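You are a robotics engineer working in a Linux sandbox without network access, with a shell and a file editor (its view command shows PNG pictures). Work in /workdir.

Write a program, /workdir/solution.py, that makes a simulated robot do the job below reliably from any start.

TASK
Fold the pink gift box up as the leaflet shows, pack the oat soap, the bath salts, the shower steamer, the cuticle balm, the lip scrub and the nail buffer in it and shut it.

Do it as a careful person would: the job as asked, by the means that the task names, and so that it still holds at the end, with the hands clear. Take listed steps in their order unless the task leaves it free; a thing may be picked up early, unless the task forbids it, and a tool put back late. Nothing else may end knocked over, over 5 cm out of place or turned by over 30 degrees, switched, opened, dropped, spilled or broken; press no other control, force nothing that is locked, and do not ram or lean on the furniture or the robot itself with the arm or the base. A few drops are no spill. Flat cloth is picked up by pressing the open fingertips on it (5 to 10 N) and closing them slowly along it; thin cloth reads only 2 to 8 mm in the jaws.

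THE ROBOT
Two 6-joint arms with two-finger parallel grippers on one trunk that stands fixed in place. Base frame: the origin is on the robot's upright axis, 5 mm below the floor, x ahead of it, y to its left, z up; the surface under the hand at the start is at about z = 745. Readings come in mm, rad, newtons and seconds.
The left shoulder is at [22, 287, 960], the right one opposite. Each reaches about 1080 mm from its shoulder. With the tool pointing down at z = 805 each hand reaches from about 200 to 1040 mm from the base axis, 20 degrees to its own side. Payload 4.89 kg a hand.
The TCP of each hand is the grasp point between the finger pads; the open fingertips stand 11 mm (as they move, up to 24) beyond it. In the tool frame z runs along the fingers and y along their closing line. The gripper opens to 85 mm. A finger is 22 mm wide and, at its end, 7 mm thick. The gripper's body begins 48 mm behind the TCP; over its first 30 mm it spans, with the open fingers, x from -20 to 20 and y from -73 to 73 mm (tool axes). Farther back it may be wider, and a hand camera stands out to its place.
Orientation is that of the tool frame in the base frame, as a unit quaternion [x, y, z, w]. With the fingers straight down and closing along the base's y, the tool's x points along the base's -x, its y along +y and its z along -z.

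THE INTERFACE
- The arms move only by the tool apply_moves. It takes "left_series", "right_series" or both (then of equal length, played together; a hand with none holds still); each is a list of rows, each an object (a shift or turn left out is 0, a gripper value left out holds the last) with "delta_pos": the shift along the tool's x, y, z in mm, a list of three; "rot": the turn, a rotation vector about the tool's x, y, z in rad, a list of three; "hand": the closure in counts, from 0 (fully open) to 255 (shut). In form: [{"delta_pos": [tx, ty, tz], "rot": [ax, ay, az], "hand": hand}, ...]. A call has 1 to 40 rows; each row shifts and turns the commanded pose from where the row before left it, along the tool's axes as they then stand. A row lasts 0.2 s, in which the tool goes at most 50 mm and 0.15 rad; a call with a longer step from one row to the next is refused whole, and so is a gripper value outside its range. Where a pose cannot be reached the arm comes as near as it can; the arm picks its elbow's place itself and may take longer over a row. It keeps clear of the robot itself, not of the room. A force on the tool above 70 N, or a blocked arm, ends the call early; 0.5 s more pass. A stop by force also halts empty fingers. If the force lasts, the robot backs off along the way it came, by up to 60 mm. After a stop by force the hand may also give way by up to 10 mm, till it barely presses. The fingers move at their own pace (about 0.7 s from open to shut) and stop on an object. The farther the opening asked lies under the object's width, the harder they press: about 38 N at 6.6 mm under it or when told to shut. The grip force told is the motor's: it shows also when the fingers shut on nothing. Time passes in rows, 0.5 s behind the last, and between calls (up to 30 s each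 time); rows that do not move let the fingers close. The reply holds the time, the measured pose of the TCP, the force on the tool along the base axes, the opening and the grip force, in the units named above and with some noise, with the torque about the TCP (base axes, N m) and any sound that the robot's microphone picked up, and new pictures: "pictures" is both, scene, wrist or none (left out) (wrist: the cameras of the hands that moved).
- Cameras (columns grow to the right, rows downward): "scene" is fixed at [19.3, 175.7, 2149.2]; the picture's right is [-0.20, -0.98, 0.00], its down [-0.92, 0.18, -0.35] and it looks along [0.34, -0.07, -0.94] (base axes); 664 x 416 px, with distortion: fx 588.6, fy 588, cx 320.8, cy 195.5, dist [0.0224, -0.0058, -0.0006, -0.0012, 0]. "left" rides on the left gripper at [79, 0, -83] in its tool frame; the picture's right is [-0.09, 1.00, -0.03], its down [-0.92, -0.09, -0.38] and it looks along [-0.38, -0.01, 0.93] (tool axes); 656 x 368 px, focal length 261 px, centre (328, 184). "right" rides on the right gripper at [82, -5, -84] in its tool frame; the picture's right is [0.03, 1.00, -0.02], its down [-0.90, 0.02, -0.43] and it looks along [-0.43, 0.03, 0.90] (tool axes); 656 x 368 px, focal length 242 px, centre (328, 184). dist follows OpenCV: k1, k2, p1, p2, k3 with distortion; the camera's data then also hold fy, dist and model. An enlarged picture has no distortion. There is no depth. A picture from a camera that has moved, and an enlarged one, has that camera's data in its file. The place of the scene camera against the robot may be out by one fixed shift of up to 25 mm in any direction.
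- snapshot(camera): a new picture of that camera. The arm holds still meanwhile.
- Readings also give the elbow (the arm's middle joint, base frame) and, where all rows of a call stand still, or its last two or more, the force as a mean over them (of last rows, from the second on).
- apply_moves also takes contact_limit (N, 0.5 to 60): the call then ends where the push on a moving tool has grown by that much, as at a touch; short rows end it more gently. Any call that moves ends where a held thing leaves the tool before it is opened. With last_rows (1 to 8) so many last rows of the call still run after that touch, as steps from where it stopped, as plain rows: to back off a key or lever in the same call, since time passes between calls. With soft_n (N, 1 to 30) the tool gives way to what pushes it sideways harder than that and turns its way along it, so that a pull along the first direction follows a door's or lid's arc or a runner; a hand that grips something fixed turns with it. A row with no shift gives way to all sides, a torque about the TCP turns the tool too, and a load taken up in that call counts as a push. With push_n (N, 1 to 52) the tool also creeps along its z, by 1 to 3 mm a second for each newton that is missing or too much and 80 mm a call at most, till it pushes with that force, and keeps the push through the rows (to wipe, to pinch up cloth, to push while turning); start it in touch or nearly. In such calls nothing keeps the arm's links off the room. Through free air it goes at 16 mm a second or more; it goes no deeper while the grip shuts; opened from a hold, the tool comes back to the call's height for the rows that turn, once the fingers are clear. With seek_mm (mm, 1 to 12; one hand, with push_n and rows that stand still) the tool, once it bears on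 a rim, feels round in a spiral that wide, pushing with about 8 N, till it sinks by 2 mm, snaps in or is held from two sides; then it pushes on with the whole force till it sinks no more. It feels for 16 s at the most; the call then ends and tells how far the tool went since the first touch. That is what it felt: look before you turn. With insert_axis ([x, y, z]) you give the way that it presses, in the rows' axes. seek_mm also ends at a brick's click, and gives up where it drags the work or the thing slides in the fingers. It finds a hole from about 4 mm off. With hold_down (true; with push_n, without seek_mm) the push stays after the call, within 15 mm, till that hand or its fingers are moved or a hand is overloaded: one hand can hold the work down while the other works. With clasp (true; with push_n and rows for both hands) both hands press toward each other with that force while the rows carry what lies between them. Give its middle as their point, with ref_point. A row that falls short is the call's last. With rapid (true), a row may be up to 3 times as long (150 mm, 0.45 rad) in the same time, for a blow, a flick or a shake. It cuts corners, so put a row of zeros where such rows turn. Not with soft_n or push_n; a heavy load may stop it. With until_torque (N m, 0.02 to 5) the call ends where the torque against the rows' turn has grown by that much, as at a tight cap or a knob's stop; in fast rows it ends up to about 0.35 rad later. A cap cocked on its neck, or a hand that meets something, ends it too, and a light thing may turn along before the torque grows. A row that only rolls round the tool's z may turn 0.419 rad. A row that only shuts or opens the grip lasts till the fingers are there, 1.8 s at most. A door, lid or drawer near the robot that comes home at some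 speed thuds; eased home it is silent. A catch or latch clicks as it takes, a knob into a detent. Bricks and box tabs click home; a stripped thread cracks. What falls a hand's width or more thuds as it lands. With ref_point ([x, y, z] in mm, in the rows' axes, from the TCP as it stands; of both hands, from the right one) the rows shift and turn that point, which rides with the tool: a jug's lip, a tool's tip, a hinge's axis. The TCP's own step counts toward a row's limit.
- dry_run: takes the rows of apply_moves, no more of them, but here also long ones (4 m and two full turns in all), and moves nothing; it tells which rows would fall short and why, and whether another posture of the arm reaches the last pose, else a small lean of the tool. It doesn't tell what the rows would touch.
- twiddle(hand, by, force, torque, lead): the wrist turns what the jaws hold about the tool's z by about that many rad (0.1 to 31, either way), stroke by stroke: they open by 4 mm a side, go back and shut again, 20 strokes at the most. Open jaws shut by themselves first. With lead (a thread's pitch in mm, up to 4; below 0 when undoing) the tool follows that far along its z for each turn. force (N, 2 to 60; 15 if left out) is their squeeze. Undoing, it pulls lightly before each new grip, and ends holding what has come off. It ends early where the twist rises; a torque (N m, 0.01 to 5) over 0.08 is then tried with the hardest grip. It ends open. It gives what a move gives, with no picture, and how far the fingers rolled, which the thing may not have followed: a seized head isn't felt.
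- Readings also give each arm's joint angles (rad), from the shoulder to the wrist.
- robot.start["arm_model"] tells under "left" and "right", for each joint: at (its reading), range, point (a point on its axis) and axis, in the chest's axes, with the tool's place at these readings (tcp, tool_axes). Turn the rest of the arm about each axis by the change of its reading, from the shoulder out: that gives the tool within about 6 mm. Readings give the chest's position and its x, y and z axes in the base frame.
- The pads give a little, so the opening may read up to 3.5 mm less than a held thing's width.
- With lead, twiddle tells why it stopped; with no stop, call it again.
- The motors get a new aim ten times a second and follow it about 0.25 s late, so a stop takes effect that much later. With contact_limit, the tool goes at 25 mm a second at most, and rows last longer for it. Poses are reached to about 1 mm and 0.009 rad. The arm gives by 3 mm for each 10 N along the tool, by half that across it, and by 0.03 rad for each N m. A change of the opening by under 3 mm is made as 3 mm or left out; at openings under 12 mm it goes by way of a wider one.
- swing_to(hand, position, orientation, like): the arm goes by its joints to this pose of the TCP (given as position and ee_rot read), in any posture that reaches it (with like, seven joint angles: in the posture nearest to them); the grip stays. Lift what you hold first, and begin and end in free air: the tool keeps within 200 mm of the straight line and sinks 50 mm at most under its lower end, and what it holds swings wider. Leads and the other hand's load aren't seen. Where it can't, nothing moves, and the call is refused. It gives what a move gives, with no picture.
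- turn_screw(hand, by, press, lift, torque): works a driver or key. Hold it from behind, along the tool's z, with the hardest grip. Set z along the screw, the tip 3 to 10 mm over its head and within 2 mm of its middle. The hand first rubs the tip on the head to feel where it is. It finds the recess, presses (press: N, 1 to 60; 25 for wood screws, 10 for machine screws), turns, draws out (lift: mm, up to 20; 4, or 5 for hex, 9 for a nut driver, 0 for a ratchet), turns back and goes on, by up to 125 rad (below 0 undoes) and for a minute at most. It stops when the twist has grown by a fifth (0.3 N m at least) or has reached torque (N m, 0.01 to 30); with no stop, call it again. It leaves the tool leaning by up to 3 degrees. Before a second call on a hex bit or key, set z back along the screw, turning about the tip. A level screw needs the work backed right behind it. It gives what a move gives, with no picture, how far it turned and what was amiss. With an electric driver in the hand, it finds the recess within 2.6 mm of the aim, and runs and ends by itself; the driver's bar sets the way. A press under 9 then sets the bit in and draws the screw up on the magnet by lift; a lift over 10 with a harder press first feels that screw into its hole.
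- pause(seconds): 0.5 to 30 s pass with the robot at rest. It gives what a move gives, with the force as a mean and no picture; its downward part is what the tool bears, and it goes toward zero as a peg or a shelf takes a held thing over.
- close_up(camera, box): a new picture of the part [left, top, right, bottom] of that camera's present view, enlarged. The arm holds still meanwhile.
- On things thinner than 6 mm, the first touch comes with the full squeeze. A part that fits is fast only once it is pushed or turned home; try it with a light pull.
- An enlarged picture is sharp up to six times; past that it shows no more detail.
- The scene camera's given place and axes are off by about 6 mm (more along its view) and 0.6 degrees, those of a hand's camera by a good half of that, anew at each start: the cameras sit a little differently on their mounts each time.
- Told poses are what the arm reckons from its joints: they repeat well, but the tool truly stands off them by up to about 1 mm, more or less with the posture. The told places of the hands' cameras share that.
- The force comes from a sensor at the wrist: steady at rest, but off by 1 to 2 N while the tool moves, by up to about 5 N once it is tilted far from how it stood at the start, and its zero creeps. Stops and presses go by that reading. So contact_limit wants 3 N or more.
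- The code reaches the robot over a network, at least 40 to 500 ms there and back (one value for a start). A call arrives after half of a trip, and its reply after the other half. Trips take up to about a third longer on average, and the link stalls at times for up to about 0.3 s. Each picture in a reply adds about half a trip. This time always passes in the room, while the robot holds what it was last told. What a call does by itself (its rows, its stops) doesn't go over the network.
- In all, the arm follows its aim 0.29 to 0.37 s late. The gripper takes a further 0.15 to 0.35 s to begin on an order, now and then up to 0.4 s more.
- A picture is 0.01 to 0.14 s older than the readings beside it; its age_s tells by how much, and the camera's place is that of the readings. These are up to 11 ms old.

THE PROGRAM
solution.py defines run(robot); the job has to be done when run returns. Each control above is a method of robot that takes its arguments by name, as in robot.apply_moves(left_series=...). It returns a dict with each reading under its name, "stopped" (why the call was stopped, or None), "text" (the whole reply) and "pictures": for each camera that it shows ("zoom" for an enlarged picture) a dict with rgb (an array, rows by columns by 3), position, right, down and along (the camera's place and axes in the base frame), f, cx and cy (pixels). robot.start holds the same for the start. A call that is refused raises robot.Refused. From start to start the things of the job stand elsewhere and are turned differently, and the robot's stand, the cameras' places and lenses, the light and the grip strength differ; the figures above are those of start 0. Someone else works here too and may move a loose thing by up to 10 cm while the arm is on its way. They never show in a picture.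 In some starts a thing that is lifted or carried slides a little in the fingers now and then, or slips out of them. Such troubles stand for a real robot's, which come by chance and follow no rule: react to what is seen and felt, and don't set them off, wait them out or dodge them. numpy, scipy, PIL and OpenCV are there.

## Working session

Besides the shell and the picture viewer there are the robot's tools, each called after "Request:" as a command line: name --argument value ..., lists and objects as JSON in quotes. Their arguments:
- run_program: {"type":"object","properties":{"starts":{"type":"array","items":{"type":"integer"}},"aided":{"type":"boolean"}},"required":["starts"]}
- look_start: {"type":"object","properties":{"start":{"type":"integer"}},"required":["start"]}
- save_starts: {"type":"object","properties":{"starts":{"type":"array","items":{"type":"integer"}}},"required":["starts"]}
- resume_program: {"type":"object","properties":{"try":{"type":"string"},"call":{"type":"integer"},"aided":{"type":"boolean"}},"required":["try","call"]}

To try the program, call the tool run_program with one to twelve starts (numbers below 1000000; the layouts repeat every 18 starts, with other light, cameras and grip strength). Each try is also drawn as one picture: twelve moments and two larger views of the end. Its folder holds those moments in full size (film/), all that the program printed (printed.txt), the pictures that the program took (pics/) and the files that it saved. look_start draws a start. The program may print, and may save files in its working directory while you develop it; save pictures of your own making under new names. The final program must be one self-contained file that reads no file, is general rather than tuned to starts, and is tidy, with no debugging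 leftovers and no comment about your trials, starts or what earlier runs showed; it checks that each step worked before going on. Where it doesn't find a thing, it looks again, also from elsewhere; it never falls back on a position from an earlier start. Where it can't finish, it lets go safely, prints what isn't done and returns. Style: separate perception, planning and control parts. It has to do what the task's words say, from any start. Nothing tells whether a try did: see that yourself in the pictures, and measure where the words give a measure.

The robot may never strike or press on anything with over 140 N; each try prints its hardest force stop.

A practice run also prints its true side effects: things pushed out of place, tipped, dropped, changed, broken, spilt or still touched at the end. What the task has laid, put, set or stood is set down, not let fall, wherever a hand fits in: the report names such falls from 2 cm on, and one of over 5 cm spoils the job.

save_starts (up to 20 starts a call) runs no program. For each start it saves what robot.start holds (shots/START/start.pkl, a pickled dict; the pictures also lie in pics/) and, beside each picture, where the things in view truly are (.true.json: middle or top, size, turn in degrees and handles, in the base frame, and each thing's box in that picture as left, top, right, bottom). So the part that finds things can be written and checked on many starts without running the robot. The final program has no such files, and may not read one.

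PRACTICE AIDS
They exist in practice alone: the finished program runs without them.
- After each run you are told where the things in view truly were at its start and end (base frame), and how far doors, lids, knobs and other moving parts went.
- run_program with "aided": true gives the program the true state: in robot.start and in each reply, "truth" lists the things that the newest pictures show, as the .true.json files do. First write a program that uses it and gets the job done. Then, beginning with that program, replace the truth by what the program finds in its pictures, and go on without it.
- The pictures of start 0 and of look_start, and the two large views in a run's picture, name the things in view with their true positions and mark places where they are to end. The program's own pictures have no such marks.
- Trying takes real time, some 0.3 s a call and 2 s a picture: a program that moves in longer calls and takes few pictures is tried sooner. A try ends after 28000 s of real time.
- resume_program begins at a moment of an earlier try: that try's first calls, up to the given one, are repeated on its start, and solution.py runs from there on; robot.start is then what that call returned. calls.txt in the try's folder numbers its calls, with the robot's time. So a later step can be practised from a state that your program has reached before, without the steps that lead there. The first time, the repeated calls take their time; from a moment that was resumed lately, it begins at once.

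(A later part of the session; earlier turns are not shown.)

```bash
cd /workdir && cat dev/base.py && echo ------- && cat dev/prim.py
```

```text
import numpy as np, cv2, pickle
from scipy.spatial.transform import Rotation as Rot
from PIL import Image
def Rz(d): return Rot.from_euler('z',d,degrees=True).as_matrix()
def Rx(d): return Rot.from_euler('x',d,degrees=True).as_matrix()
def Ry(d): return Rot.from_euler('y',d,degrees=True).as_matrix()
DOWN=np.diag([-1.,1,-1])
A=lambda *a: np.array(a,float)
BOXES=[((-11,-16,-21),(11,16,24)),((-20,-40,-45),(20,40,-21)),((-20,-66,-78),(20,66,-45)),((-40,-40,-170),(40,40,-70)),((70,-18,-117),(105,18,-83)),((30,-8,-135),(80,8,-105)),((-56,-25,-120),(-30,25,-80)),((-50,-50,-310),(50,50,-170))]
PTS=np.concatenate([np.stack(np.meshgrid(*[np.linspace(l,h,max(2,int((h-l)/15)+1)) for l,h in zip(*B)]),-1).reshape(-1,3) for B in BOXES])
def gap(a,c):
    q=((PTS@a[1].T+a[0])-c[0])@c[1]
    return min(np.linalg.norm(np.maximum(np.maximum(np.array(l)-q,q-np.array(h)),0),axis=1).min() for l,h in BOXES)
MUTE=set()
class Bot:
    def __init__(s,robot):
        s.r=robot; s.last=robot.start; s.cmd={}; s.sync(); s.n=0
        s.T={}; s.upd()
    def upd(s):
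        for t in s.last.get('truth') or []: s.T[t['name'].replace('pink gift ','').replace('box ','')]=t
    def meas(s,h): return np.array(s.last[h+'_position'],float), Rot.from_quat(s.last[h+'_ee_rot']).as_matrix()
    def sync(s):
        for h in ('left','right'): s.cmd[h]=s.meas(h)
    def F(s,h): return np.array(s.last[h+'_ft_force'])
    def go(s,left=None,right=None,v=45,w=0.14,gl=None,gr=None,wait=0,**kw):
        paths={h:(p if isinstance(p,list) else [p]) for h,p in (('left',left),('right',right)) if p is not None}
        g={'left':gl,'right':gr}
        m=max([len(p) for p in paths.values()]+[1])
        for h in g:
            if g[h] is not None and h not in paths: paths[h]=[s.cmd[h]]*m
        seq={h:[] for h in paths}; cur={h:s.cmd[h] for h in paths}
        for k in range(m):
            n=1; d={}
            for h in paths:
                p,R=paths[h][k][:2]; p0,R0=cur[h]
                rv=Rot.from_matrix(R0.T@R).as_rotvec(); d[h]=(np.array(p)-p0,rv)
                n=max(n,int(np.ceil(np.linalg.norm(d[h][0])/v)),int(np.ceil(np.linalg.norm(rv)/w)))
            for h in paths:
                p0,R0=cur[h]; dp,rv=d[h]
                seq[h]+=[(p0+dp*i/n,R0@Rot.from_rotvec(rv*i/n).as_matrix(),paths[h][k][2] if len(paths[h][k])>2 else g[h]) for i in range(1,n+1)]
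                cur[h]=seq[h][-1][:2]
        for h in seq: seq[h]+=[seq[h][-1][:2]+(None,)]*wait
        N=len(next(iter(seq.values())))
        cl=min(gap(*[seq[h][i] if h in seq else s.cmd[h] for h in ('left','right')]) for i in range(N))
        if cl<15: print('CLEAR',s.n+1,round(cl))
        if cl<.5: raise RuntimeError('hands meet')
        for i in range(0,N,40):
            k2=dict(kw); rows={}; before=dict(s.cmd)
            if i+40<N: k2.pop('pictures',None)
            for h in seq:
                p0,R0=s.cmd[h]; rows[h+'_series']=[]
                for p,R,gg in seq[h][i:i+40]:
                    row={'delta_pos':(R0.T@(p-p0)).tolist(),'rot':Rot.from_matrix(R0.T@R).as_rotvec().tolist()}
                    if p is p0: row={}
                    if gg is not None: row['hand']=gg
                    rows[h+'_series'].append(row); p0,R0=p,R
                s.cmd[h]=(p0,R0)
            s.last=s.r.apply_moves(**rows,**k2); s.n+=1
            s.upd()
            for l in s.last['text'].split('\n'):
                if any(w in l for w in ('sound','hear','click','thud','microphone')): print('SND',s.n,l[:120])
            st=s.last['stopped']
            if st:
                s.sync()
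                if 'contact_limit' not in kw: print('STOP',s.n,st[:90])
                o=[h for h in before if h not in seq]
                if o and np.linalg.norm(before[o[0]][0]-s.cmd[o[0]][0])>3:
                    keep=s.last; s.go(**{o[0]:before[o[0]]},v=3)
                    s.last['stopped']=st
                s.stops=getattr(s,'stops',0)+('held' not in st)
                if s.stops>2: raise RuntimeError('stops')
                if (o and o[0]+' hand' in st) or 'held thing' in st:
                    import re; j=i+int(re.search(r'row (\d+)',st).group(1))-1
                    return s.go(**{h:seq[h][j:] for h in seq},v=v,w=w,**kw)
                return s.last
            for h in seq:
                if np.linalg.norm(s.meas(h)[0]-s.cmd[h][0])>22: print(s.last['text'][:400]); raise RuntimeError('short')
        if 'push_n' in kw or 'soft_n' in kw:
            for h in seq: s.cmd[h]=s.meas(h)
        return s.last
    def snap(s,cam,name=None):
        r=s.r.snapshot(camera=cam); s.n+=1
        for t in r.get('truth') or []: s.T[t['name'].replace('pink gift ','').replace('box ','')]=t
        p=r['pictures'][cam]
        if name: pickle.dump(p,open(name+'.pkl','wb')); Image.fromarray(p['rgb']).save(name+'.png')
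        return p
    def zoom(s,cam,box,name):
        r=s.r.close_up(camera=cam,box=[int(b) for b in box]); s.n+=1
        for t in r.get('truth') or []: s.T[t['name'].replace('pink gift ','').replace('box ','')]=t
        p=r['pictures']['zoom']; pickle.dump(p,open(name+'.pkl','wb')); Image.fromarray(p['rgb']).save(name+'.png')
        return p
    def look(s,P,size,name):
        c=s.scene
        d=np.array(P)-c['position']; z=d@c['along']; u=c['cx']+c['f']*(d@c['right'])/z; v=c['cy']+c['f']*(d@c['down'])/z
        a=min(size/2*c['f']/z,330); b=a*416/664
        u=np.clip(u,a,664-a); v=np.clip(v,b,416-b)
        return s.zoom('scene',[u-a,v-b,u+a,v+b],name)
    def ang(s):
        return ' '.join(f"{''.join(w[0] for w in k.split()) if ' ' in k else k}={t['now']:.0f}" for k,t in s.T.items() if 'now' in t and abs(t['now'])>1.5 and k not in MUTE)+f" box={s.T['box']['centre']},{s.T['box']['yaw']},{s.T['box'].get('tilt')}"
TIP=24.
def tipof(pose): return pose[0]+pose[1][:,2]*TIP
class Fr:
    def __init__(s,c,yaw): s.c=np.array(c,float); s.B=Rz(yaw)
    def __call__(s,p,R,off=(0,0,TIP),g=None):
        Rw=s.B@R@DOWN
        r=(s.c+s.B@A(*p)-Rw@A(*off),Rw)
        return r if g is None else r+(g,)
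    def loc(s,P): return s.B.T@(P-s.c)
    def w(s,*p): return s.c+s.B@A(*p)
def rep(b,f,tag=''):
    o=f'{b.n} {tag} '
    for h in ('left','right'):
        o+=f"{h[0].upper()}{np.round(f.loc(tipof(b.meas(h))),1).tolist()} F{np.round(f.B.T@b.F(h),1).tolist()} "
    snd=[l for l in b.last['text'].split('\n') if 'sound' in l or 'hear' in l or 'click' in l]
    print((o+b.ang()).replace(', ',','))
def rp(b,f,h,tag=''):
    snd=[l for l in b.last['text'].split('\n') if 'sound' in l or 'hear' in l or 'click' in l]
    print(f"{b.n} {tag} {np.round(f.loc(tipof(b.meas(h))),1).tolist()} F{np.round(f.B.T@b.F(h),1).tolist()} {b.ang().split(' box')[0]}".replace(', ',','))
np.set_printoptions(suppress=True,precision=1,linewidth=200)
sind=lambda a: np.sin(np.radians(a)); cosd=lambda a: np.cos(np.radians(a))
def tframe(b,z=None):
    L={'left side':(-95.7,0),'right side':(95.7,0),'front wall':(0,-89.7),'back wall':(0,89.7)}
    P=[(0,0)]+[L[k] for k in L if k in b.T]; W=[b.T['box']['centre'][:2]]+[b.T[k]['pivot'][:2] for k in L if k in b.T]
    P=np.array(P)@A(1,0)+1j*(np.array(P)@A(0,1)); W=np.array(W)@A(1,0)+1j*(np.array(W)@A(0,1))
    q=np.sum((W-W.mean())*np.conj(P-P.mean())); q/=abs(q); c=W.mean()-q*P.mean()
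    return Fr((c.real,c.imag,b.T['box']['centre'][2]-1 if z is None else z),np.degrees(np.angle(q)))
-------
def hold(b,f,h,xy,R,zc,up=90):
    b.go(**{h:[f((*xy,up),R),f((*xy,zc+4),R)]})
    b.go(**{h:[f((*xy,zc-1),R),f((*xy,zc-5),R),f((*xy,zc-9),R),f((*xy,zc-17),R)]},v=2.6)
RH=Rx(35)@Rz(-90); LH=Rx(-30)
G=lambda g:int(round(255*(1-g/85)))
tipz=lambda g:24-13*(g/85)**2.5
def lift(b,h,hinge,yaw,r,flip,key,steps=(4,14,28),tries=7,Ft=9.5,second=True):
    f=tframe(b); Q=Rz(yaw); off=A(11 if flip else -11,0,24)
    P=lambda x,z,t=.5: f(A(*hinge,0)+Q@A(x,0,z),Q@Ry(t)@Rz(180*flip),off)
    go=lambda path,**k: b.go(**{h:path},**k)
    def M():
        p,R=b.meas(h); return (Q.T@(f.loc(p+R@off)-A(*hinge,0)))[[0,2]]
    go([P(-r-6,70),P(-r-6,4)],wait=2); F0=b.F(h)
    def F():
        v=Q.T@f.B.T@(b.F(h)-F0); return A(-v[0],v[2])
    o=''
    def log(t):
        nonlocal o
        o+=f" {t}{F()[0]:.0f},{F()[1]:.0f}@{M()[1]:.1f}>{b.T[key]['now']:.0f}"
    z=-1.5; ok=False; H=A(0,0)
    for k in range(tries):
        x=-r-4
        go([P(x,z)],v=2.5)
        for i in range(4):
            if F()[1]>1: break
            z-=1; go([P(x,z)])
        z+=(F()[1]-1.5)/3.3; x=H[0]-r+3.5
        for i in range(6):
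            go([P(x,z)],v=3); fx,fz=F(); 
            e=Ft-(fx-0.6*max(fz,0))
            if e<1.5 and fz<4: break
            x+=np.clip(e/2.5,-1,3); z+=(fz-1.5)/3.3*(0.8 if fz>1.5 else .3)
        log(f'p{i}:')
        H=M()+A(r,0); c=A(x,z)-H; a0=0
        for a in steps:
            pts=[]
            fx,fz=F(); fr=fx*cosd(a0)+fz*sind(a0); corr=np.clip((Ft-(0 if second or a<20 else 3)-fr)/4,-1.5,1.5) if a0 else 0
            n=max(2,int((a-a0)/2.5))
            for u in np.linspace(0,1,n+1)[1:]:
                d=(a-a0)*u; q=A(c[0]*cosd(d)+c[1]*sind(d),-c[0]*sind(d)+c[1]*cosd(d)); q*=1-corr*u/np.linalg.norm(q); pts.append(P(*(H+q)))
            c=q; a0=a; go(pts,wait=5*(a>20)); log('')
            fx,fz=F(); ok=np.hypot(fx,fz)>2.2
            if not ok: break
        print(b.n,key,'OK' if ok else 'FAIL',o,H)
        o=''
        if ok and not second: return P,go,f,M()
        go([P(H[0]-r-10,M()[1]),P(H[0]-r-10,4),P(H[0]-r-5,3)])
        if ok: break
    rr=r-3
    if not second: return P,go,f,H
    go([P(H[0]-r-2,H[1]+.7),P(H[0]-rr,H[1]+1),P(H[0]-rr,H[1]+2)]+[P(H[0]-rr*cosd(a),rr*sind(a)-4-a*.12,0) for a in (15,25,35,45,55)]); log('')
    print(o)
    return P,go,f,H
def over(b,h,hinge,yaw,r,flip,key,amax,wait=3):
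    P,go,f,H=lift(b,h,hinge,yaw,r,flip,key); d=r-11
    go([P(H[0]-d*cosd(a)-.8*sind(a),.8+d*sind(a)-.8*cosd(a),0) for a in np.linspace(75,amax,6)],wait=wait); rp(b,f,h,'over')
    go([P(d*.5,d),P(-10,r+12)]); rp(b,f,h,'off')
def ear(b,h,sx,sy,amax,th=88,wait=2,a0=-5):
    f=tframe(b)
    def P(a,g,up=0,th=th):
        u=A(sx*cosd(th),0,sind(th)); n=A(-sx*sind(th),0,cosd(th))
        e=cosd(a)*A(0,sy,0)+sind(a)*n; x=sx*e
        return f(A(sx*95.7,sy*87,1)+(24+up)*u+50*e,np.c_[x,np.cross(-u,x),-u]@DOWN,g=G(g))
    b.go(**{h:[P(a0,50,55),P(a0,50)]})
    b.go(**{h:[P(a0,5)]},wait=1)
    b.go(**{h:[P(a,5) for a in np.linspace(a0+15,amax,9)]},wait=wait,w=.15); rp(b,f,h,'ear')
    b.go(**{h:[P(a,5) for a in np.linspace(amax,90,5)]+[P(90,20),P(90,20,55)]},w=.15); rp(b,f,h,'off')
LS=Rx(-60)@Rz(90)
def backstop(b):
    f=tframe(b); b.go(gr=255); S=lambda y,z: f((0,y,z),LS,(-11,0,24)); y=-89+11+.7
    b.go(left=[S(40,30),S(y,25),S(y,6)]); b.go(left=S(y,-7),v=2.6); rep(b,f,'stop')
def front(b,Ft=8):
  for k in range(5):
    f=tframe(b); h='right'; off=A(-11,7,24); r=88
    P=lambda x,a,dz=0,dr=0: f((x,-89.7-(r-dr)*cosd(a),(r-dr)*sind(a)+dz),Rz(3.5)@Ry(.5),off)
    go=lambda p,**k: b.go(right=p,**k)
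    go([P(-98,0,4)] if k else [P(-98,0,75),P(-98,0,4)],wait=2,gr=255); F0=b.F(h); F=lambda: f.B.T@(b.F(h)-F0)*A(-1,1,1)
    z=-1.5; x=-96
    go([P(x,0,z)],v=2.5)
    for i in range(4):
        if F()[2]>1: break
        z-=1; go([P(x,0,z)])
    z+=(F()[2]-1)/3.3; x=-92+2.5
    for i in range(6):
        go([P(x,0,z)],v=3); fx,_,fz=F(); e=Ft-(fx-.6*max(fz,0))
        if e<1 and fz<4: break
        x+=np.clip(e/2.5,-1,2); z+=(fz-1)/3.3*(0.8 if fz>1 else .3)
    o=f'{b.n} {F()}'; a0=0
    for a1,da in ((4,1.5),(12,1.5),(22,2),(36,2.5),(56,3),(76,4),(96,4)):
        go([P(x,a,z,min(a/40,.5)) for a in np.linspace(a0,a1,int((a1-a0)/da)+1)[1:]]); a0=a1
        o+=f" {F()}>{b.T['front wall']['now']:.0f}"; ok=F()[0]>2
        if not ok: break
        x+=np.clip((Ft-F()[0])/3,-1,1)
    print(o)
    go([P(x-10,a0,z)],pictures='wrist'); rep(b,f,'off')
    if ok: return
  raise RuntimeError
def square(b,h,sx,y):
    f=tframe(b); P=lambda z,g: f((sx*95.9,y,z),Rz(90)@Ry(sx*.5),g=G(g))
    b.go(**{h:[P(75,30),P(18,30)]}); b.go(**{h:P(18,0)},wait=3); rp(b,f,h,'sq')
    b.go(**{h:P(18,30)},wait=2); b.go(**{h:P(75,30)})
def roll(b):
    f=tframe(b); h='right'
    U=lambda y,z,t,g,x=0: f((x,-89.7+y,z),Rx(t),(0,g/2,tipz(g)),G(g))
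    K=lambda y,z,t,g: f((0,-89.7+y,z),Rx(t),(0,-g/2,tipz(g)),G(g))
    def W(be,d,r=15):
        n=.8-d+7*sind(max(0,35-be)); return U(r*sind(be)-n*cosd(be),52.5+r*cosd(be)+n*sind(be),min(55,90-be),0)
    b.go(right=[U(-110,85,30,0,-115),U(-115,60,45,0)],left=[f((0,-50,30),LH),f((0,40,30),LH)],w=.15)
    hold(b,f,'left',(0,40),LH,6,30); f=tframe(b)
    b.go(right=[U(-108,28,45,0),U(-85,26,45,0)]+[U(-r*cosd(a),r*sind(a),t,0) for a,r,t in ((30,87,45),(45,85,55),(60,78,55),(75,72,55))]+[W(0,0)],v=15); rp(b,f,h,'up')
    def run(ks):
        for k in ks:
            b.go(right=k,v=6,w=.08,wait=1); rp(b,f,h,f"g{b.last['right_finger_gap']}")
            if np.linalg.norm(b.F(h))>25: raise RuntimeError
    MUTE.update(['left side','right side','left front ear','right front ear'])
    run(([W(20,1),W(35,2),W(55,3),W(72,4),W(90,4)],U(32,52.5,-3,42),K(-5,40,10,36),K(-1.5,30,5,32),K(-1.5,18,0,28),K(-1.5,9,0,26),K(-1.5,11,0,21),K(-1.5,13,0,16),K(-1.5,15,0,12),K(-1.5,16,0,5),K(-1.5,13,0,5)))
    b.go(right=[K(-8,15,0,20)],wait=3); MUTE.clear()
    b.go(right=[K(-8,120,0,20)]); rep(b,f,'up')
def home(b):
    f=tframe(b); P=lambda z: f((0,-83,z),Rz(0),g=255)
    b.go(right=[P(70),P(56)],wait=3)
    for z in (50,47,44): b.go(right=P(z),v=2); rp(b,f,'right','home')
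    b.go(right=P(80)); rp(b,f,'right','off')
GR=Rx(30)@Rz(90)
def grip(b):
    f=tframe(b); P=lambda u,g: f((-95.9,-35-u*.5,20+u*.866),GR,g=G(g))
    b.go(right=[P(70,30),P(0,30)]); b.go(right=P(0,0),wait=3); return f
def ungrip(b,f):
    P=lambda u,g: f((-95.9,-35-u*.5,20+u*.866),GR,g=G(g))
    b.go(right=P(0,30),wait=3); b.go(right=P(70,30))
```

```bash
cd /workdir && for f in e2.py e3_tip.py e3_close.py kin.py ld.py mk.sh mont.py; do echo "--- $f"; cat dev/$f; done; ls runs; ls runs/044_start9; ls off
```

```text
--- e2.py
def run(robot):
    b=Bot(robot); b.scene=robot.start['pictures']['scene']
    f=tframe(b); MUTE.update(['left back ear','right back ear'])
    b.go(right=f((0,-50,120),RH),left=f((0,120,260),Rz(0)),gr=255,gl=255,pictures='both')
    hold(b,f,'right',(0,-50),RH,8)
    over(b,'left',(-95.7,45),0,52.3,0,'left side',157,wait=90)
    b.go(left=f((0,90,90),Rz(0)),pictures='wrist')
    over(b,'left',(95.7,45),180,52.3,1,'right side',157,wait=90)
    b.go(right=f((0,-70,90),RH))
    hold(b,f,'left',(0,60),LH,4)
    b.go(right=f((0,-130,90),Rz(0)),pictures='wrist')
    ear(b,'right',1,-1,157,90,80); ear(b,'right',-1,-1,157,90,80)
    b.go(right=f((-110,-185,90),Rz(0)),left=f((0,60,30),LH),pictures='wrist')
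    hold(b,f,'left',(0,-50),LH,6,30)
    front(b)
    roll(b)
--- e3_tip.py
def run(robot):
    b=Bot(robot); b.scene=b.snap('scene'); b.snap('left'); b.snap('right')
    MUTE.update(['left front ear','right front ear','front wall','inner wall','wall top'])
    f=tframe(b); T=Rx(50)@Rz(-90); P=lambda u,g: f((-95.9,-20,25+u),T,g=G(g))
    b.go(left=(A(400,520,1050),DOWN))
    p0,R0=b.cmd['right']; piv=f.w(0,89.7,.75)
    def tip(a):
        Q=f.B@Rx(-a)@f.B.T; return piv+Q@(p0-piv)+f.B@A(0,-180*sind(a),min(a/10,1.5)),Q@R0
    b.go(right=[tip(a) for a in range(8,89,8)]); rp(b,f,'right','tip')
    b.go(right=[tip(a) for a in range(80,-1,-8)]); rp(b,f,'right','back')
    b.go(right=P(0,30),wait=3); b.go(right=P(70,30),pictures='both'); rep(b,f,'free')
--- e3_close.py
def run(robot):
    b=Bot(robot); b.scene=b.snap('scene'); b.snap('left'); b.snap('right')
    MUTE.update(['left front ear','right front ear','front wall','inner wall','wall top','left side','right side','left back ear','right back ear','left lid wing','right lid wing'])
    f=Fr((647,191.5,735),3.1)
    L=lambda y,z,t: f((0,y,z),Rx(-t)@Rz(-90),(-11,0,24),255)
    S=lambda y,z,t=30: f((0,y,z),Rx(t)@Rz(90),(1,0,24),255)
    def see(t):
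        b.snap('scene'); rp(b,f,'left',t)
    b.go(right=f((0,150,150),RH),gr=255); hold(b,f,'right',(0,172),RH,4,110)
    V=lambda a: f((0,313.5+36*cosd(a)-sind(a),.8+36*sind(a)+cosd(a)),Rx(-8)@Rz(-90),(11,0,24),255)
    b.go(left=[f((0,300,90),Rx(-8)@Rz(-90),(11,0,24)),V(108)]+[V(a) for a in (90,70,50,23)],v=30); see('open')
    b.go(left=[V(45),V(70),V(100),f((0,310,70),Rx(-8)@Rz(-90),(11,0,24)),L(362,70,8),L(362,20,8),L(330,24,8),L(310,30,8),L(330,40,8),L(380,200,0)]); see('tuck')
    b.go(right=[f((0,172,30),RH),f((0,120,130),RH)],pictures='wrist'); see('released')
    b.go(left=[L(360,120,25),L(360,60,25),L(360,14,25)],right=[f((0,-100,120),Rx(30)),S(-90.5,80),S(-90.5,57)])
    b.go(right=[S(-90.5,53.8),S(-89.8,51)],v=2)
    b.go(left=[L(360,12,25),L(300,12,25)]+[L(89.7+205*cosd(a),205*sind(a),25) for a in (12,25,40,60,80,90)],v=25); see('up')
    K=lambda lam,r=125: L(89.7-r*sind(lam)+cosd(lam),52.3+r*cosd(lam)+sind(lam),min(38,25+lam/4))
    b.go(left=[K(l) for l in (10,20,30,40,50,58)],v=15); see('58')
    for lam,t in ((60,20),(63,12),(68,10),(73,14),(78,26)):
        b.go(left=K(lam),right=S(-90.5+t/43,51,t),w=.08); see(f'l{lam}')
    for lam in ():
        b.go(left=K(lam),v=6); see(f'l{lam}')
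        if np.linalg.norm(b.F('left'))>15: b.look(f.w(0,-60,60),300,'stuck'); return
    b.go(right=[S(-93,57,26),S(-120,80,26)])
    for lam in (83,88,90.5):
        b.go(left=K(lam),v=4); see(f'l{lam}')
        if np.linalg.norm(b.F('left'))>20: break
    b.go(left=L(-40,250,0),right=S(-250,150),wait=25,pictures='wrist'); see('free'); b.look(f.w(0,0,30),400,'free')
--- kin.py
import numpy as np
from scipy.spatial.transform import Rotation as Rot
def ik(h,p,R):
    s=1 if h=='left' else -1; B=np.array([60,420*s,960.])
    z=R[:,2]; W=p-242*z-B; rad=np.hypot(*W[:2])
    az=np.arctan2(W[1],W[0])+s*np.arcsin(min(1,134/rad))
    u=np.array([np.cos(az),np.sin(az),0]); n=np.array([-np.sin(az),np.cos(az),0])
    a=np.cross(z,n); a/=np.linalg.norm(a)
    w1=W-100*a+134*s*n; d=np.linalg.norm(w1)
    q3=np.arccos(np.clip((d*d-425**2-392**2)/(2*425*392),-1,1))
    q2=np.arctan2(w1@u,w1[2])-np.arctan2(392*np.sin(q3),425+392*np.cos(q3))
    q6=np.arctan2(np.cross(a,-R[:,0])@-z,a@-R[:,0])*s
    q5=np.arccos(z@n*s)
    return d,np.round([-s*az,q2,q3,q5,q6],3)
if __name__=='__main__':
    Q=lambda *q: Rot.from_quat(q).as_matrix()
    print(ik('left',np.array([399.8, 521.2, 1049.7]),Q(0.004, 1.0, 0.0, -0.002)),[-0.675, -0.38, 0.0, 2.112, 1.728, 1.573, -0.682])
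    print(ik('left',np.array([629.5, 521.0, 1088.3]),Q(0.685, 0.728, 0.001, 0.0)),[-0.408, 0.175, 0.0, 1.52, 1.695, 1.571, -1.918])
    print(ik('right',np.array([624.6, -235.5, 980.8]),Q(0,1,0,0)),[0.089, 0.274, 0.0, 1.679, 1.953, 1.571, 0.089])
    print(ik('right',np.array([546.5, 268.3, 871.6]),Q(0.679, 0.714, -0.112, 0.124)))
--- ld.py
import pickle,json,glob,time,sys
from PIL import Image
for f in sorted(glob.glob('/workdir/src/[a-y]_*.py')): exec(compile(open(f).read(),f,'exec'))
np.set_printoptions(suppress=True,precision=1,linewidth=200)
def start(s): return pickle.load(open(f'/workdir/shots/{s}/start.pkl','rb'))
def truth(s):
    T={}
    for c in ('scene','left','right'):
        d=json.load(open(f'/workdir/shots/{s}/pics/000_{c}.true.json')); T.update({t['name']:t for t in (d if isinstance(d,list) else d['things'])})
    return T
def tbox(s):
    T=truth(s)['pink gift box']; return Box.flat(*T['centre'][:2],T['centre'][2]-1,T['yaw'])
def pic(path):
    p=json.load(open(path[:-4]+'.json')); p['rgb']=np.array(Image.open(path).convert('RGB')); return p
def overlay(v,box,k=2):
    im=cv2.resize(v.rgb.astype(np.uint8),None,fx=k,fy=k,interpolation=cv2.INTER_CUBIC)
    for q in v.project(box.edges()[0]):
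        if abs(q).max()<2000: cv2.circle(im,tuple(np.round((q+.5)*k-.5).astype(int).tolist()),1,(0,0,255),-1)
    return im
--- mk.sh
#!/bin/bash
cd /workdir/dev; cat "$@" > ../solution.py
--- mont.py
import sys,glob
from PIL import Image, ImageDraw
cols=int(sys.argv[1]); w=int(sys.argv[2]); fs=sys.argv[3:]
ims=[Image.open(f).convert('RGB') for f in fs]
h=max(int(w*i.height/i.width) for i in ims)
W=Image.new('RGB',(w*cols,h*((len(ims)+cols-1)//cols)))
for k,(i,f) in enumerate(zip(ims,fs)):
    i=i.resize((w,int(w*i.height/i.width)),Image.LANCZOS); ImageDraw.Draw(i).text((3,3),'/'.join(f.split('/')[-2:]),fill=(255,255,0))
    W.paste(i,(w*(k%cols),h*(k//cols)))
W.save('/tmp/a.png')
002_start3
003_start3
004_start3
005_start3
006_start3
007_start3
008_start3
009_start3
011_start9
012_start9
013_start9
014_start16
014_start9
015_start9
016_start9
017_start9
018_start16
018_start3
018_start5
018_start6
018_start8
018_start9
019_start9
020_start9
021_start9
022_start9
023_start9
024_start9
025_start16
025_start9
026_start16
027_start16
028_start16
029_start16
030_start16
031_start6
032_start6
033_start6
034_start6
035_start6
036_start4
036_start9
037_start9
038_start9
039_start9
040_start9
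041_start9
042_start9
043_start9
044_start9
045_start9
046_start9
047_start9
048_start9
049_start9
050_start9
051_start9
052_start9
calls.txt
film
film.png
pics
printed.txt
solution.py
rep.py
```

```bash
cd /workdir && for r in 040 041 042 043 044; do echo "=== $r"; awk '/^def run\(/,0' runs/${r}_start9/solution.py; echo; cat runs/${r}_start9/printed.txt | cut -c1-220 | head -30; done
```

```text
=== 040
def run(robot):
    b=Bot(robot); b.snap('left'); b.snap('right'); MUTE.update(['left back ear','right back ear'])
    p,R=b.cmd['left']; b.go(left=(p+A(0,0,35),R),pictures='wrist'); b.sync(); f=tframe(b)
    hold(b,f,'left',(0,70),LH,6,30)
    square(b,'right',-1,-50); square(b,'right',1,-50); b.go(right=f((-60,-100,90),Rz(0)),left=f((0,70,30),LH))
    roll(b)

7 sq [-95.8,-49.9,18.5] F[2.3,-0.1,0.8] fw=37 rfe=92 lfe=92 rs=93 ls=90
11 sq [95.8,-50.1,18.7] F[2.4,-0.8,1.5] fw=37 rfe=91 lfe=92 rs=90 ls=89
18 up [-1.4,-95.1,67.7] F[0.2,0.2,2.4] fw=87 rfe=91 lfe=92 wt=3 rs=90 ls=89 iw=2
19 g0.0 [-0.2,-74.7,53.2] F[1.0,-1.4,7.7] fw=91 wt=89 iw=8
20 g42.0 [-0.3,-79.4,51.7] F[1.7,-0.9,2.9] fw=90 wt=86 iw=8
21 g36.3 [-0.7,-76.6,42.8] F[1.4,0.5,2.3] fw=90 wt=95 iw=9
22 g32.8 [-0.4,-75.3,32.3] F[1.8,-0.8,5.7] fw=90 wt=103 iw=23
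23 g27.9 [-0.9,-76.9,18.5] F[0.9,1.5,3.8] fw=90 wt=103 iw=44
24 g25.3 [-0.8,-78.5,9.3] F[1.0,1.3,3.4] fw=90 wt=102 iw=54
25 g21.6 [-0.5,-80.1,10.4] F[-0.9,2.8,-0.1] fw=90 wt=102 iw=59
26 g18.5 [-0.5,-81.5,11.1] F[3.2,7.0,0.3] fw=89 wt=97 iw=67
27 g13.2 [-0.3,-84.4,11.7] F[4.2,5.3,-0.7] fw=89 wt=81 iw=90
28 g6.4 [-0.4,-88.3,12.9] F[1.4,4.9,-1.2] fw=90 wt=74 iw=106
29 g6.4 [-0.3,-88.2,12.9] F[-0.3,4.0,-0.8] fw=90 wt=74 iw=106
31 up L[1.5,39.8,2.3] F[-3.8,0.9,28.9] R[-1.1,-87.1,119.8] F[0.9,0.2,0.8] fw=90 rfe=90 lfe=90 wt=82 rs=90 ls=90 iw=97 lbe=-27 box=[649.0,191.0,736.0],4.0,0
=== 041
def run(robot):
    b=Bot(robot); b.snap('left'); b.snap('right')
    p,R=b.cmd['left']; b.go(left=(p+A(0,0,35),R),pictures='wrist'); b.sync(); f=tframe(b)
    b.go(left=f((0,200,230),Rz(0)),pictures='wrist')
    MUTE.update(['left back ear','right back ear','left front ear','right front ear'])
    home(b); MUTE.clear(); MUTE.update(['left front ear','right front ear','front wall','inner wall'])
    g=grip(b)
    ear(b,'left',1,1,157,90,60,-15); b.go(left=f((0,130,85),Rz(0))); ear(b,'left',-1,1,157,90,60,-15)
    ungrip(b,g); f=tframe(b); MUTE.update(['left back ear','right back ear','wall top','left side','right side'])
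    b.go(left=f((0,370,90),Rz(-90)),gl=255,gr=255,pictures='wrist')
    hold(b,f,'right',(0,185),RH,8)
    print([k for k in b.T if 'lid' in k])
    over(b,'left',(0,313.5),-90,44.5,0,[k for k in b.T if 'flap' in k or 'tuck' in k][0],160,wait=60)

SND 6 heard: click, click
6 home [-0.7,-83.0,54.0] F[-1.3,-0.0,6.6] wt=89 rs=90 ls=90 iw=91 fw=90
7 home [-0.6,-83.1,53.8] F[-0.6,0.7,10.0] wt=89 rs=90 ls=90 iw=91 fw=90
8 home [-0.6,-82.9,53.5] F[-3.4,0.7,16.2] wt=89 rs=90 ls=90 iw=91 fw=90
9 off [-0.8,-83.5,80.7] F[0.9,0.2,0.9] wt=89 rs=90 ls=90 iw=91 fw=90
16 ear [75.7,40.3,25.0] F[-0.8,0.0,0.1] wt=89 rs=90 ls=90 lbe=-27 rbe=156
17 off [45.2,86.3,80.4] F[0.3,-0.2,-0.7] wt=89 rs=90 ls=90 lbe=-27 rbe=93
CLEAR 21 0
Traceback (most recent call last):
  File "solution.py", line 264, in run
    ear(b,'left',1,1,157,90,60,-15); b.go(left=f((0,130,85),Rz(0))); ear(b,'left',-1,1,157,90,60,-15)
                                                                     ~~~^^^^^^^^^^^^^^^^^^^^^^^^^^^^^
  File "solution.py", line 192, in ear
    b.go(**{h:[P(a,5) for a in np.linspace(a0+15,amax,9)]},wait=wait,w=.15); rp(b,f,h,'ear')
    ~~~~^^^^^^^^^^^^^^^^^^^^^^^^^^^^^^^^^^^^^^^^^^^^^^^^^^^^^^^^^^^^^^^^^^^
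  File "solution.py", line 46, in go
    if cl<.5: raise RuntimeError('hands meet')
              ^^^^^^^^^^^^^^^^^^^^^^^^^^^^^^^^
RuntimeError: hands meet
=== 042
def run(robot):
    b=Bot(robot); b.snap('left'); b.snap('right')
    p,R=b.cmd['left']; b.go(left=(p+A(0,0,35),R),pictures='wrist'); b.sync(); f=tframe(b)
    b.go(left=f((0,200,230),Rz(0)),pictures='wrist')
    MUTE.update(['left back ear','right back ear','left front ear','right front ear'])
    home(b); MUTE.clear(); MUTE.update(['left front ear','right front ear','front wall','inner wall'])
    g=grip(b)
    ear(b,'left',1,1,157,90,60,-15); b.go(left=f((0,130,85),Rz(0))); ear(b,'left',-1,1,157,90,60,-15)
    ungrip(b,g); f=tframe(b); MUTE.update(['left back ear','right back ear','wall top','left side','right side'])
    b.go(left=f((0,370,90),Rz(-90)),gl=255,gr=255,pictures='wrist')
    b.go(right=f((-60,0,110),Rx(20))); b.go(right=f((0,100,110),Rx(25)@Rz(-90)),pictures='wrist'); hold(b,f,'right',(0,172),RH,8)
    print([k for k in b.T if 'lid' in k])
    over(b,'left',(0,313.5),-90,44.5,0,[k for k in b.T if 'flap' in k or 'tuck' in k][0],160,wait=60)
    b.go(left=f((-100,290,90),Rz(0)),pictures='wrist')
    over(b,'left',(-92.3,272),0,44.7,0,'left lid wing',130,wait=3)
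    b.go(left=f((0,300,90),Rz(0)),pictures='wrist'); b.go(left=f((120,300,90),Rz(0)),pictures='wrist')
    over(b,'left',(92.3,272),180,44.7,1,'right lid wing',130,wait=3)
    f=tframe(b); b.go(right=f((0,150,110),RH),left=f((0,400,150),Rz(0)),pictures='both'); rep(b,f)

SND 6 heard: click, click
6 home [0.2,-83.4,54.1] F[-1.1,-1.2,8.9] wt=89 rs=90 ls=90 iw=90 fw=90
7 home [0.3,-83.5,54.0] F[-0.6,-1.2,12.8] wt=89 rs=90 ls=90 iw=90 fw=90
8 home [0.2,-82.8,53.6] F[-1.9,-0.4,17.9] wt=91 rs=90 ls=90 iw=88 fw=90
9 off [-0.2,-83.4,80.2] F[0.4,0.4,0.2] wt=91 rs=90 ls=90 iw=88 fw=90
16 ear [76.7,41.6,25.1] F[-0.1,0.6,-0.1] wt=91 rs=90 ls=90 rbe=157 lbe=-27
17 off [46.4,87.4,80.2] F[0.2,0.4,-0.3] wt=91 rs=90 ls=90 rbe=92 lbe=-27
23 ear [-75.6,40.7,25.0] F[0.1,0.6,0.0] wt=91 rs=90 ls=90 rbe=92 lbe=154
24 off [-45.7,87.3,79.8] F[0.3,0.1,-1.1] wt=91 rs=90 ls=90 rbe=92 lbe=92
['right lid wing', 'left lid wing', 'lid flap', 'lid']
38 lid flap OK  p1:14,2@0.1>-0 14,-1@2.1>3 10,0@9.6>12 9,2@19.9>26 [-0.1  0.1]
 5,4@25.1>56
42 over [0.1,293.7,12.8] F[0.1,0.4,1.9] lf=161
43 off [0.0,334.7,56.4] F[-0.1,0.2,0.2] lf=96
50 left lid wing OK  p0:11,4@0.1>0 9,-1@0.7>1 9,-1@8.3>11 11,1@18.6>24 [0.1 0.1]
 16,12@26.1>44
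53 over [-82.1,272.3,27.2] F[-0.5,0.7,1.7] llw=125 lf=96
54 off [-112.8,271.9,56.2] F[-0.1,0.5,0.5] llw=65 lf=96
62 right lid wing OK  p0:11,-0@0.1>0 10,-1@2.6>3 9,-2@9.7>13 9,1@20.5>27 [-0.2  0.1]
 9,8@28.8>52
65 over [83.4,272.1,27.7] F[1.4,-1.2,2.2] rlw=128 llw=64 lf=96
66 off [113.1,272.2,56.4] F[-0.8,0.3,0.5] rlw=67 llw=64 lf=96
67  L[0.6,399.3,150.3] F[0.2,-0.2,0.5] R[-0.2,149.4,110.2] F[1.3,1.8,1.6] rlw=67 llw=64 lf=96 box=[647.0,190.0,736.0],3.0,0
=== 043
def run(robot):
    b=Bot(robot); b.scene=b.snap('scene'); b.snap('left'); b.snap('right')
    MUTE.update(['left front ear','right front ear','front wall','inner wall'])
    f=tframe(b); b.go(right=f((-60,0,110),Rx(20)),pictures='wrist'); g=grip(b); p0,R0=b.cmd['right']
    piv=f.w(0,-90,0); Q=f.B@Rx(12)@f.B.T
    L=lambda y,z,t: f((0,y,z),Rx(-t)@Rz(90),(11,0,24))
    b.go(right=(piv+Q@(p0-piv),Q@R0),left=L(345,60,50),w=.1); rep(b,f,'tilt')
    b.go(left=[L(330,21,50),L(295,21,50)]); b.go(right=(p0,R0),left=L(290,50,50),w=.05); rp(b,f,'left','down')
    b.go(left=[L(89.7+200*cosd(a),200*sind(a),50) for a in (25,40,60,80,95)],v=25); rp(b,f,'left','up')
    ungrip(b,g); S=lambda y,z: f((0,y,z),Rx(30)@Rz(-90),(11,0,24),255)
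    b.go(right=[f((0,-140,100),Rx(20)),S(-105,80),S(-100,30),S(-91,30)],pictures='wrist')
    for lam in (20,35,45,55,62,68,73,77,82,87,91,93):
        b.go(left=L(89.7-130*sind(lam)+cosd(lam),52.3+130*cosd(lam)+sind(lam),min(50,95-lam)),v=10); rp(b,f,'left',f'l{lam}')
        if lam in (62,77): b.snap('right',f'r{lam}')
        if np.linalg.norm(b.F('left'))>25: break
    b.look(f.w(0,0,30),400,'pressed')
    b.go(left=L(-20,200,0),right=S(-130,100),wait=10); rep(b,f,'free'); b.look(f.w(0,0,30),400,'free')

STOP 7 stopped in row 17 (left hand): the arm was blocked (forearm on something outside); the com
7 tilt L[0.8,342.9,74.7] F[-0.1,1.7,-0.9] R[-95.8,-39.9,30.7] F[0.8,1.1,1.7] rbe=92 lbe=92 lid=-2 rlw=67 lf=96 llw=64 rs=90 ls=90 wt=91 box=[647.0,188.0,752.0],3.0,10
STOP 8 stopped in row 3 (left hand): the arm was blocked; the commanded pose is now the measured 
9 down [-0.3,297.5,42.0] F[0.4,2.3,0.2] rbe=92 lbe=92 rlw=67 lf=114 llw=64 rs=90 ls=90 wt=91
10 up [-0.6,79.9,191.6] F[-1.0,2.3,0.4] rbe=92 lbe=92 rlw=67 lf=114 llw=64 rs=90 ls=90 wt=91
14 l20 [-0.7,54.1,166.6] F[-0.3,1.9,0.3] rbe=92 lbe=92 rlw=67 lf=114 llw=64 rs=90 ls=90 wt=91
15 l35 [-0.9,23.6,151.7] F[-1.1,2.1,0.2] rbe=92 lbe=92 rlw=67 lf=114 llw=64 rs=90 ls=90 wt=91
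16 l45 [-0.5,5.9,136.3] F[-0.1,1.2,0.0] rbe=92 lbe=92 rlw=67 lf=114 llw=64 rs=90 ls=90 wt=91
17 l55 [-0.9,-7.6,121.3] F[-1.4,2.0,0.2] rbe=92 lbe=92 rlw=67 lf=114 llw=64 rs=90 ls=90 wt=91
18 l62 [-0.9,-14.5,108.1] F[-0.7,0.6,0.1] rbe=92 lbe=92 rlw=67 lf=114 llw=64 rs=90 ls=90 wt=91
20 l68 [-0.8,-20.1,96.8] F[-0.7,0.7,0.2] rbe=92 lbe=92 rlw=67 lf=114 llw=64 rs=90 ls=90 wt=91
21 l73 [-0.6,-23.9,88.2] F[-0.4,0.7,-0.4] rbe=92 lbe=92 rlw=67 lf=114 llw=64 rs=90 ls=90 wt=91
CLEAR 22 10
22 l77 [-1.1,-25.9,79.6] F[-0.6,0.5,1.2] rbe=92 lbe=92 rlw=67 lf=114 llw=64 rs=90 ls=90 wt=91
CLEAR 24 0
Traceback (most recent call last):
  File "solution.py", line 269, in run
    b.go(left=L(89.7-130*sind(lam)+cosd(lam),52.3+130*cosd(lam)+sind(lam),min(50,95-lam)),v=10); rp(b,f,'left',f'l{lam}')
    ~~~~^^^^^^^^^^^^^^^^^^^^^^^^^^^^^^^^^^^^^^^^^^^^^^^^^^^^^^^^^^^^^^^^^^^^^^^^^^^^^^^^^^^^^^^
  File "solution.py", line 46, in go
    if cl<.5: raise RuntimeError('hands meet')
              ^^^^^^^^^^^^^^^^^^^^^^^^^^^^^^^^
RuntimeError: hands meet
=== 044
def run(robot):
    b=Bot(robot); b.scene=b.snap('scene'); b.snap('left'); b.snap('right')
    MUTE.update(['left front ear','right front ear','front wall','inner wall','wall top'])
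    f=tframe(b); b.go(left=f((0,272,110),Rz(0)),gl=255,gr=255); hold(b,f,'right',(0,172),RH,4,110)
    for sx in (-1,1):
        Q=Rz(90+90*sx); flip=sx>0; off=A(11 if flip else -11,0,24); d=33.7
        P=lambda x,z: f(A(sx*92.3,272,0)+Q@A(x,0,z),Q@Rz(180*flip),off)
        b.go(left=[P(-30,70),P(-30,30)]+[P(-d*cosd(a)-.8*sind(a),.8+d*sind(a)-.8*cosd(a)) for a in np.linspace(75,158,6)],wait=60); rp(b,f,'left','over')
        b.go(left=[P(d*.5,d),P(-10,70)]); rp(b,f,'left','off')
    T=Rx(50)@Rz(-90); P=lambda u,g: f((-95.9,-20,25+u),T,g=G(g))
    b.go(right=[f((0,172,100),RH),P(70,30)],left=[f((0,272,150),Rz(0)),f((0,330,330),Rz(-90))],pictures='wrist'); f=tframe(b)
    b.go(right=P(0,30)); b.go(right=P(0,0),wait=3); p0,R0=b.cmd['right']; piv=f.w(0,89.7,.75)
    def tip(a):
        Q=f.B@Rx(-a)@f.B.T; return piv+Q@(p0-piv)+A(0,0,min(a/10,1.5)),Q@R0
    b.go(right=[tip(a) for a in range(8,49,8)]); rp(b,f,'right','tip')
    b.go(right=[tip(a) for a in range(56,89,8)]); rp(b,f,'right','tip')
    b.go(right=[tip(a) for a in range(80,-1,-8)]); rp(b,f,'right','back')
    b.go(right=P(0,30),wait=3); b.go(right=P(70,30),pictures='both'); rep(b,f,'free')

CLEAR 5 11
8 over [-73.9,272.9,15.5] F[0.0,0.8,2.2] rbe=92 lbe=92 rlw=67 lf=96 llw=156 rs=90 ls=90
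9 off [-112.9,272.8,70.1] F[-0.6,-0.2,-0.1] rbe=92 lbe=92 rlw=67 lf=96 llw=93 rs=90 ls=90
CLEAR 10 10
11 over [72.5,273.0,14.3] F[2.0,-0.2,1.3] rbe=92 lbe=92 rlw=158 lf=96 llw=93 rs=90 ls=90
12 off [113.3,273.4,69.8] F[0.1,0.3,0.0] rbe=92 lbe=92 rlw=95 lf=96 llw=93 rs=90 ls=90
CLEAR 13 10
16 tip [-95.3,34.5,102.1] F[0.1,0.1,2.7] bw=46 rbe=92 lbe=91 rlw=95 lf=96 llw=93 rs=90 ls=91
CLEAR 17 6
time: 546.7
left_position: [629.5, 521.0, 1088.3]
left_ee_rot: [0.685, 0.728, 0.001, 0.0]
left_ft_force: [-0.6, -0.3, -0.1]
left_wrist_torque: [0.05, -0.08, 0.0]
left_finger_gap: 0.0
left_grasp_force: 23.7
left_joint angles: [-0.408, 0.175, 0.0, 1.52, 1.695, 1.571, -1.918]
left_elbow: [130.2, 443.0, 1379.0]
right_position: [547.6, 267.6, 872.1]
right_ee_rot: [0.678, 0.717, -0.113, 0.121]
right_ft_
Traceback (most recent call last):
  File "solution.py", line 272, in run
    b.go(right=[tip(a) for a in range(56,89,8)]); rp(b,f,'right','tip')
    ~~~~^^^^^^^^^^^^^^^^^^^^^^^^^^^^^^^^^^^^^^^^
  File "solution.py", line 77, in go
```

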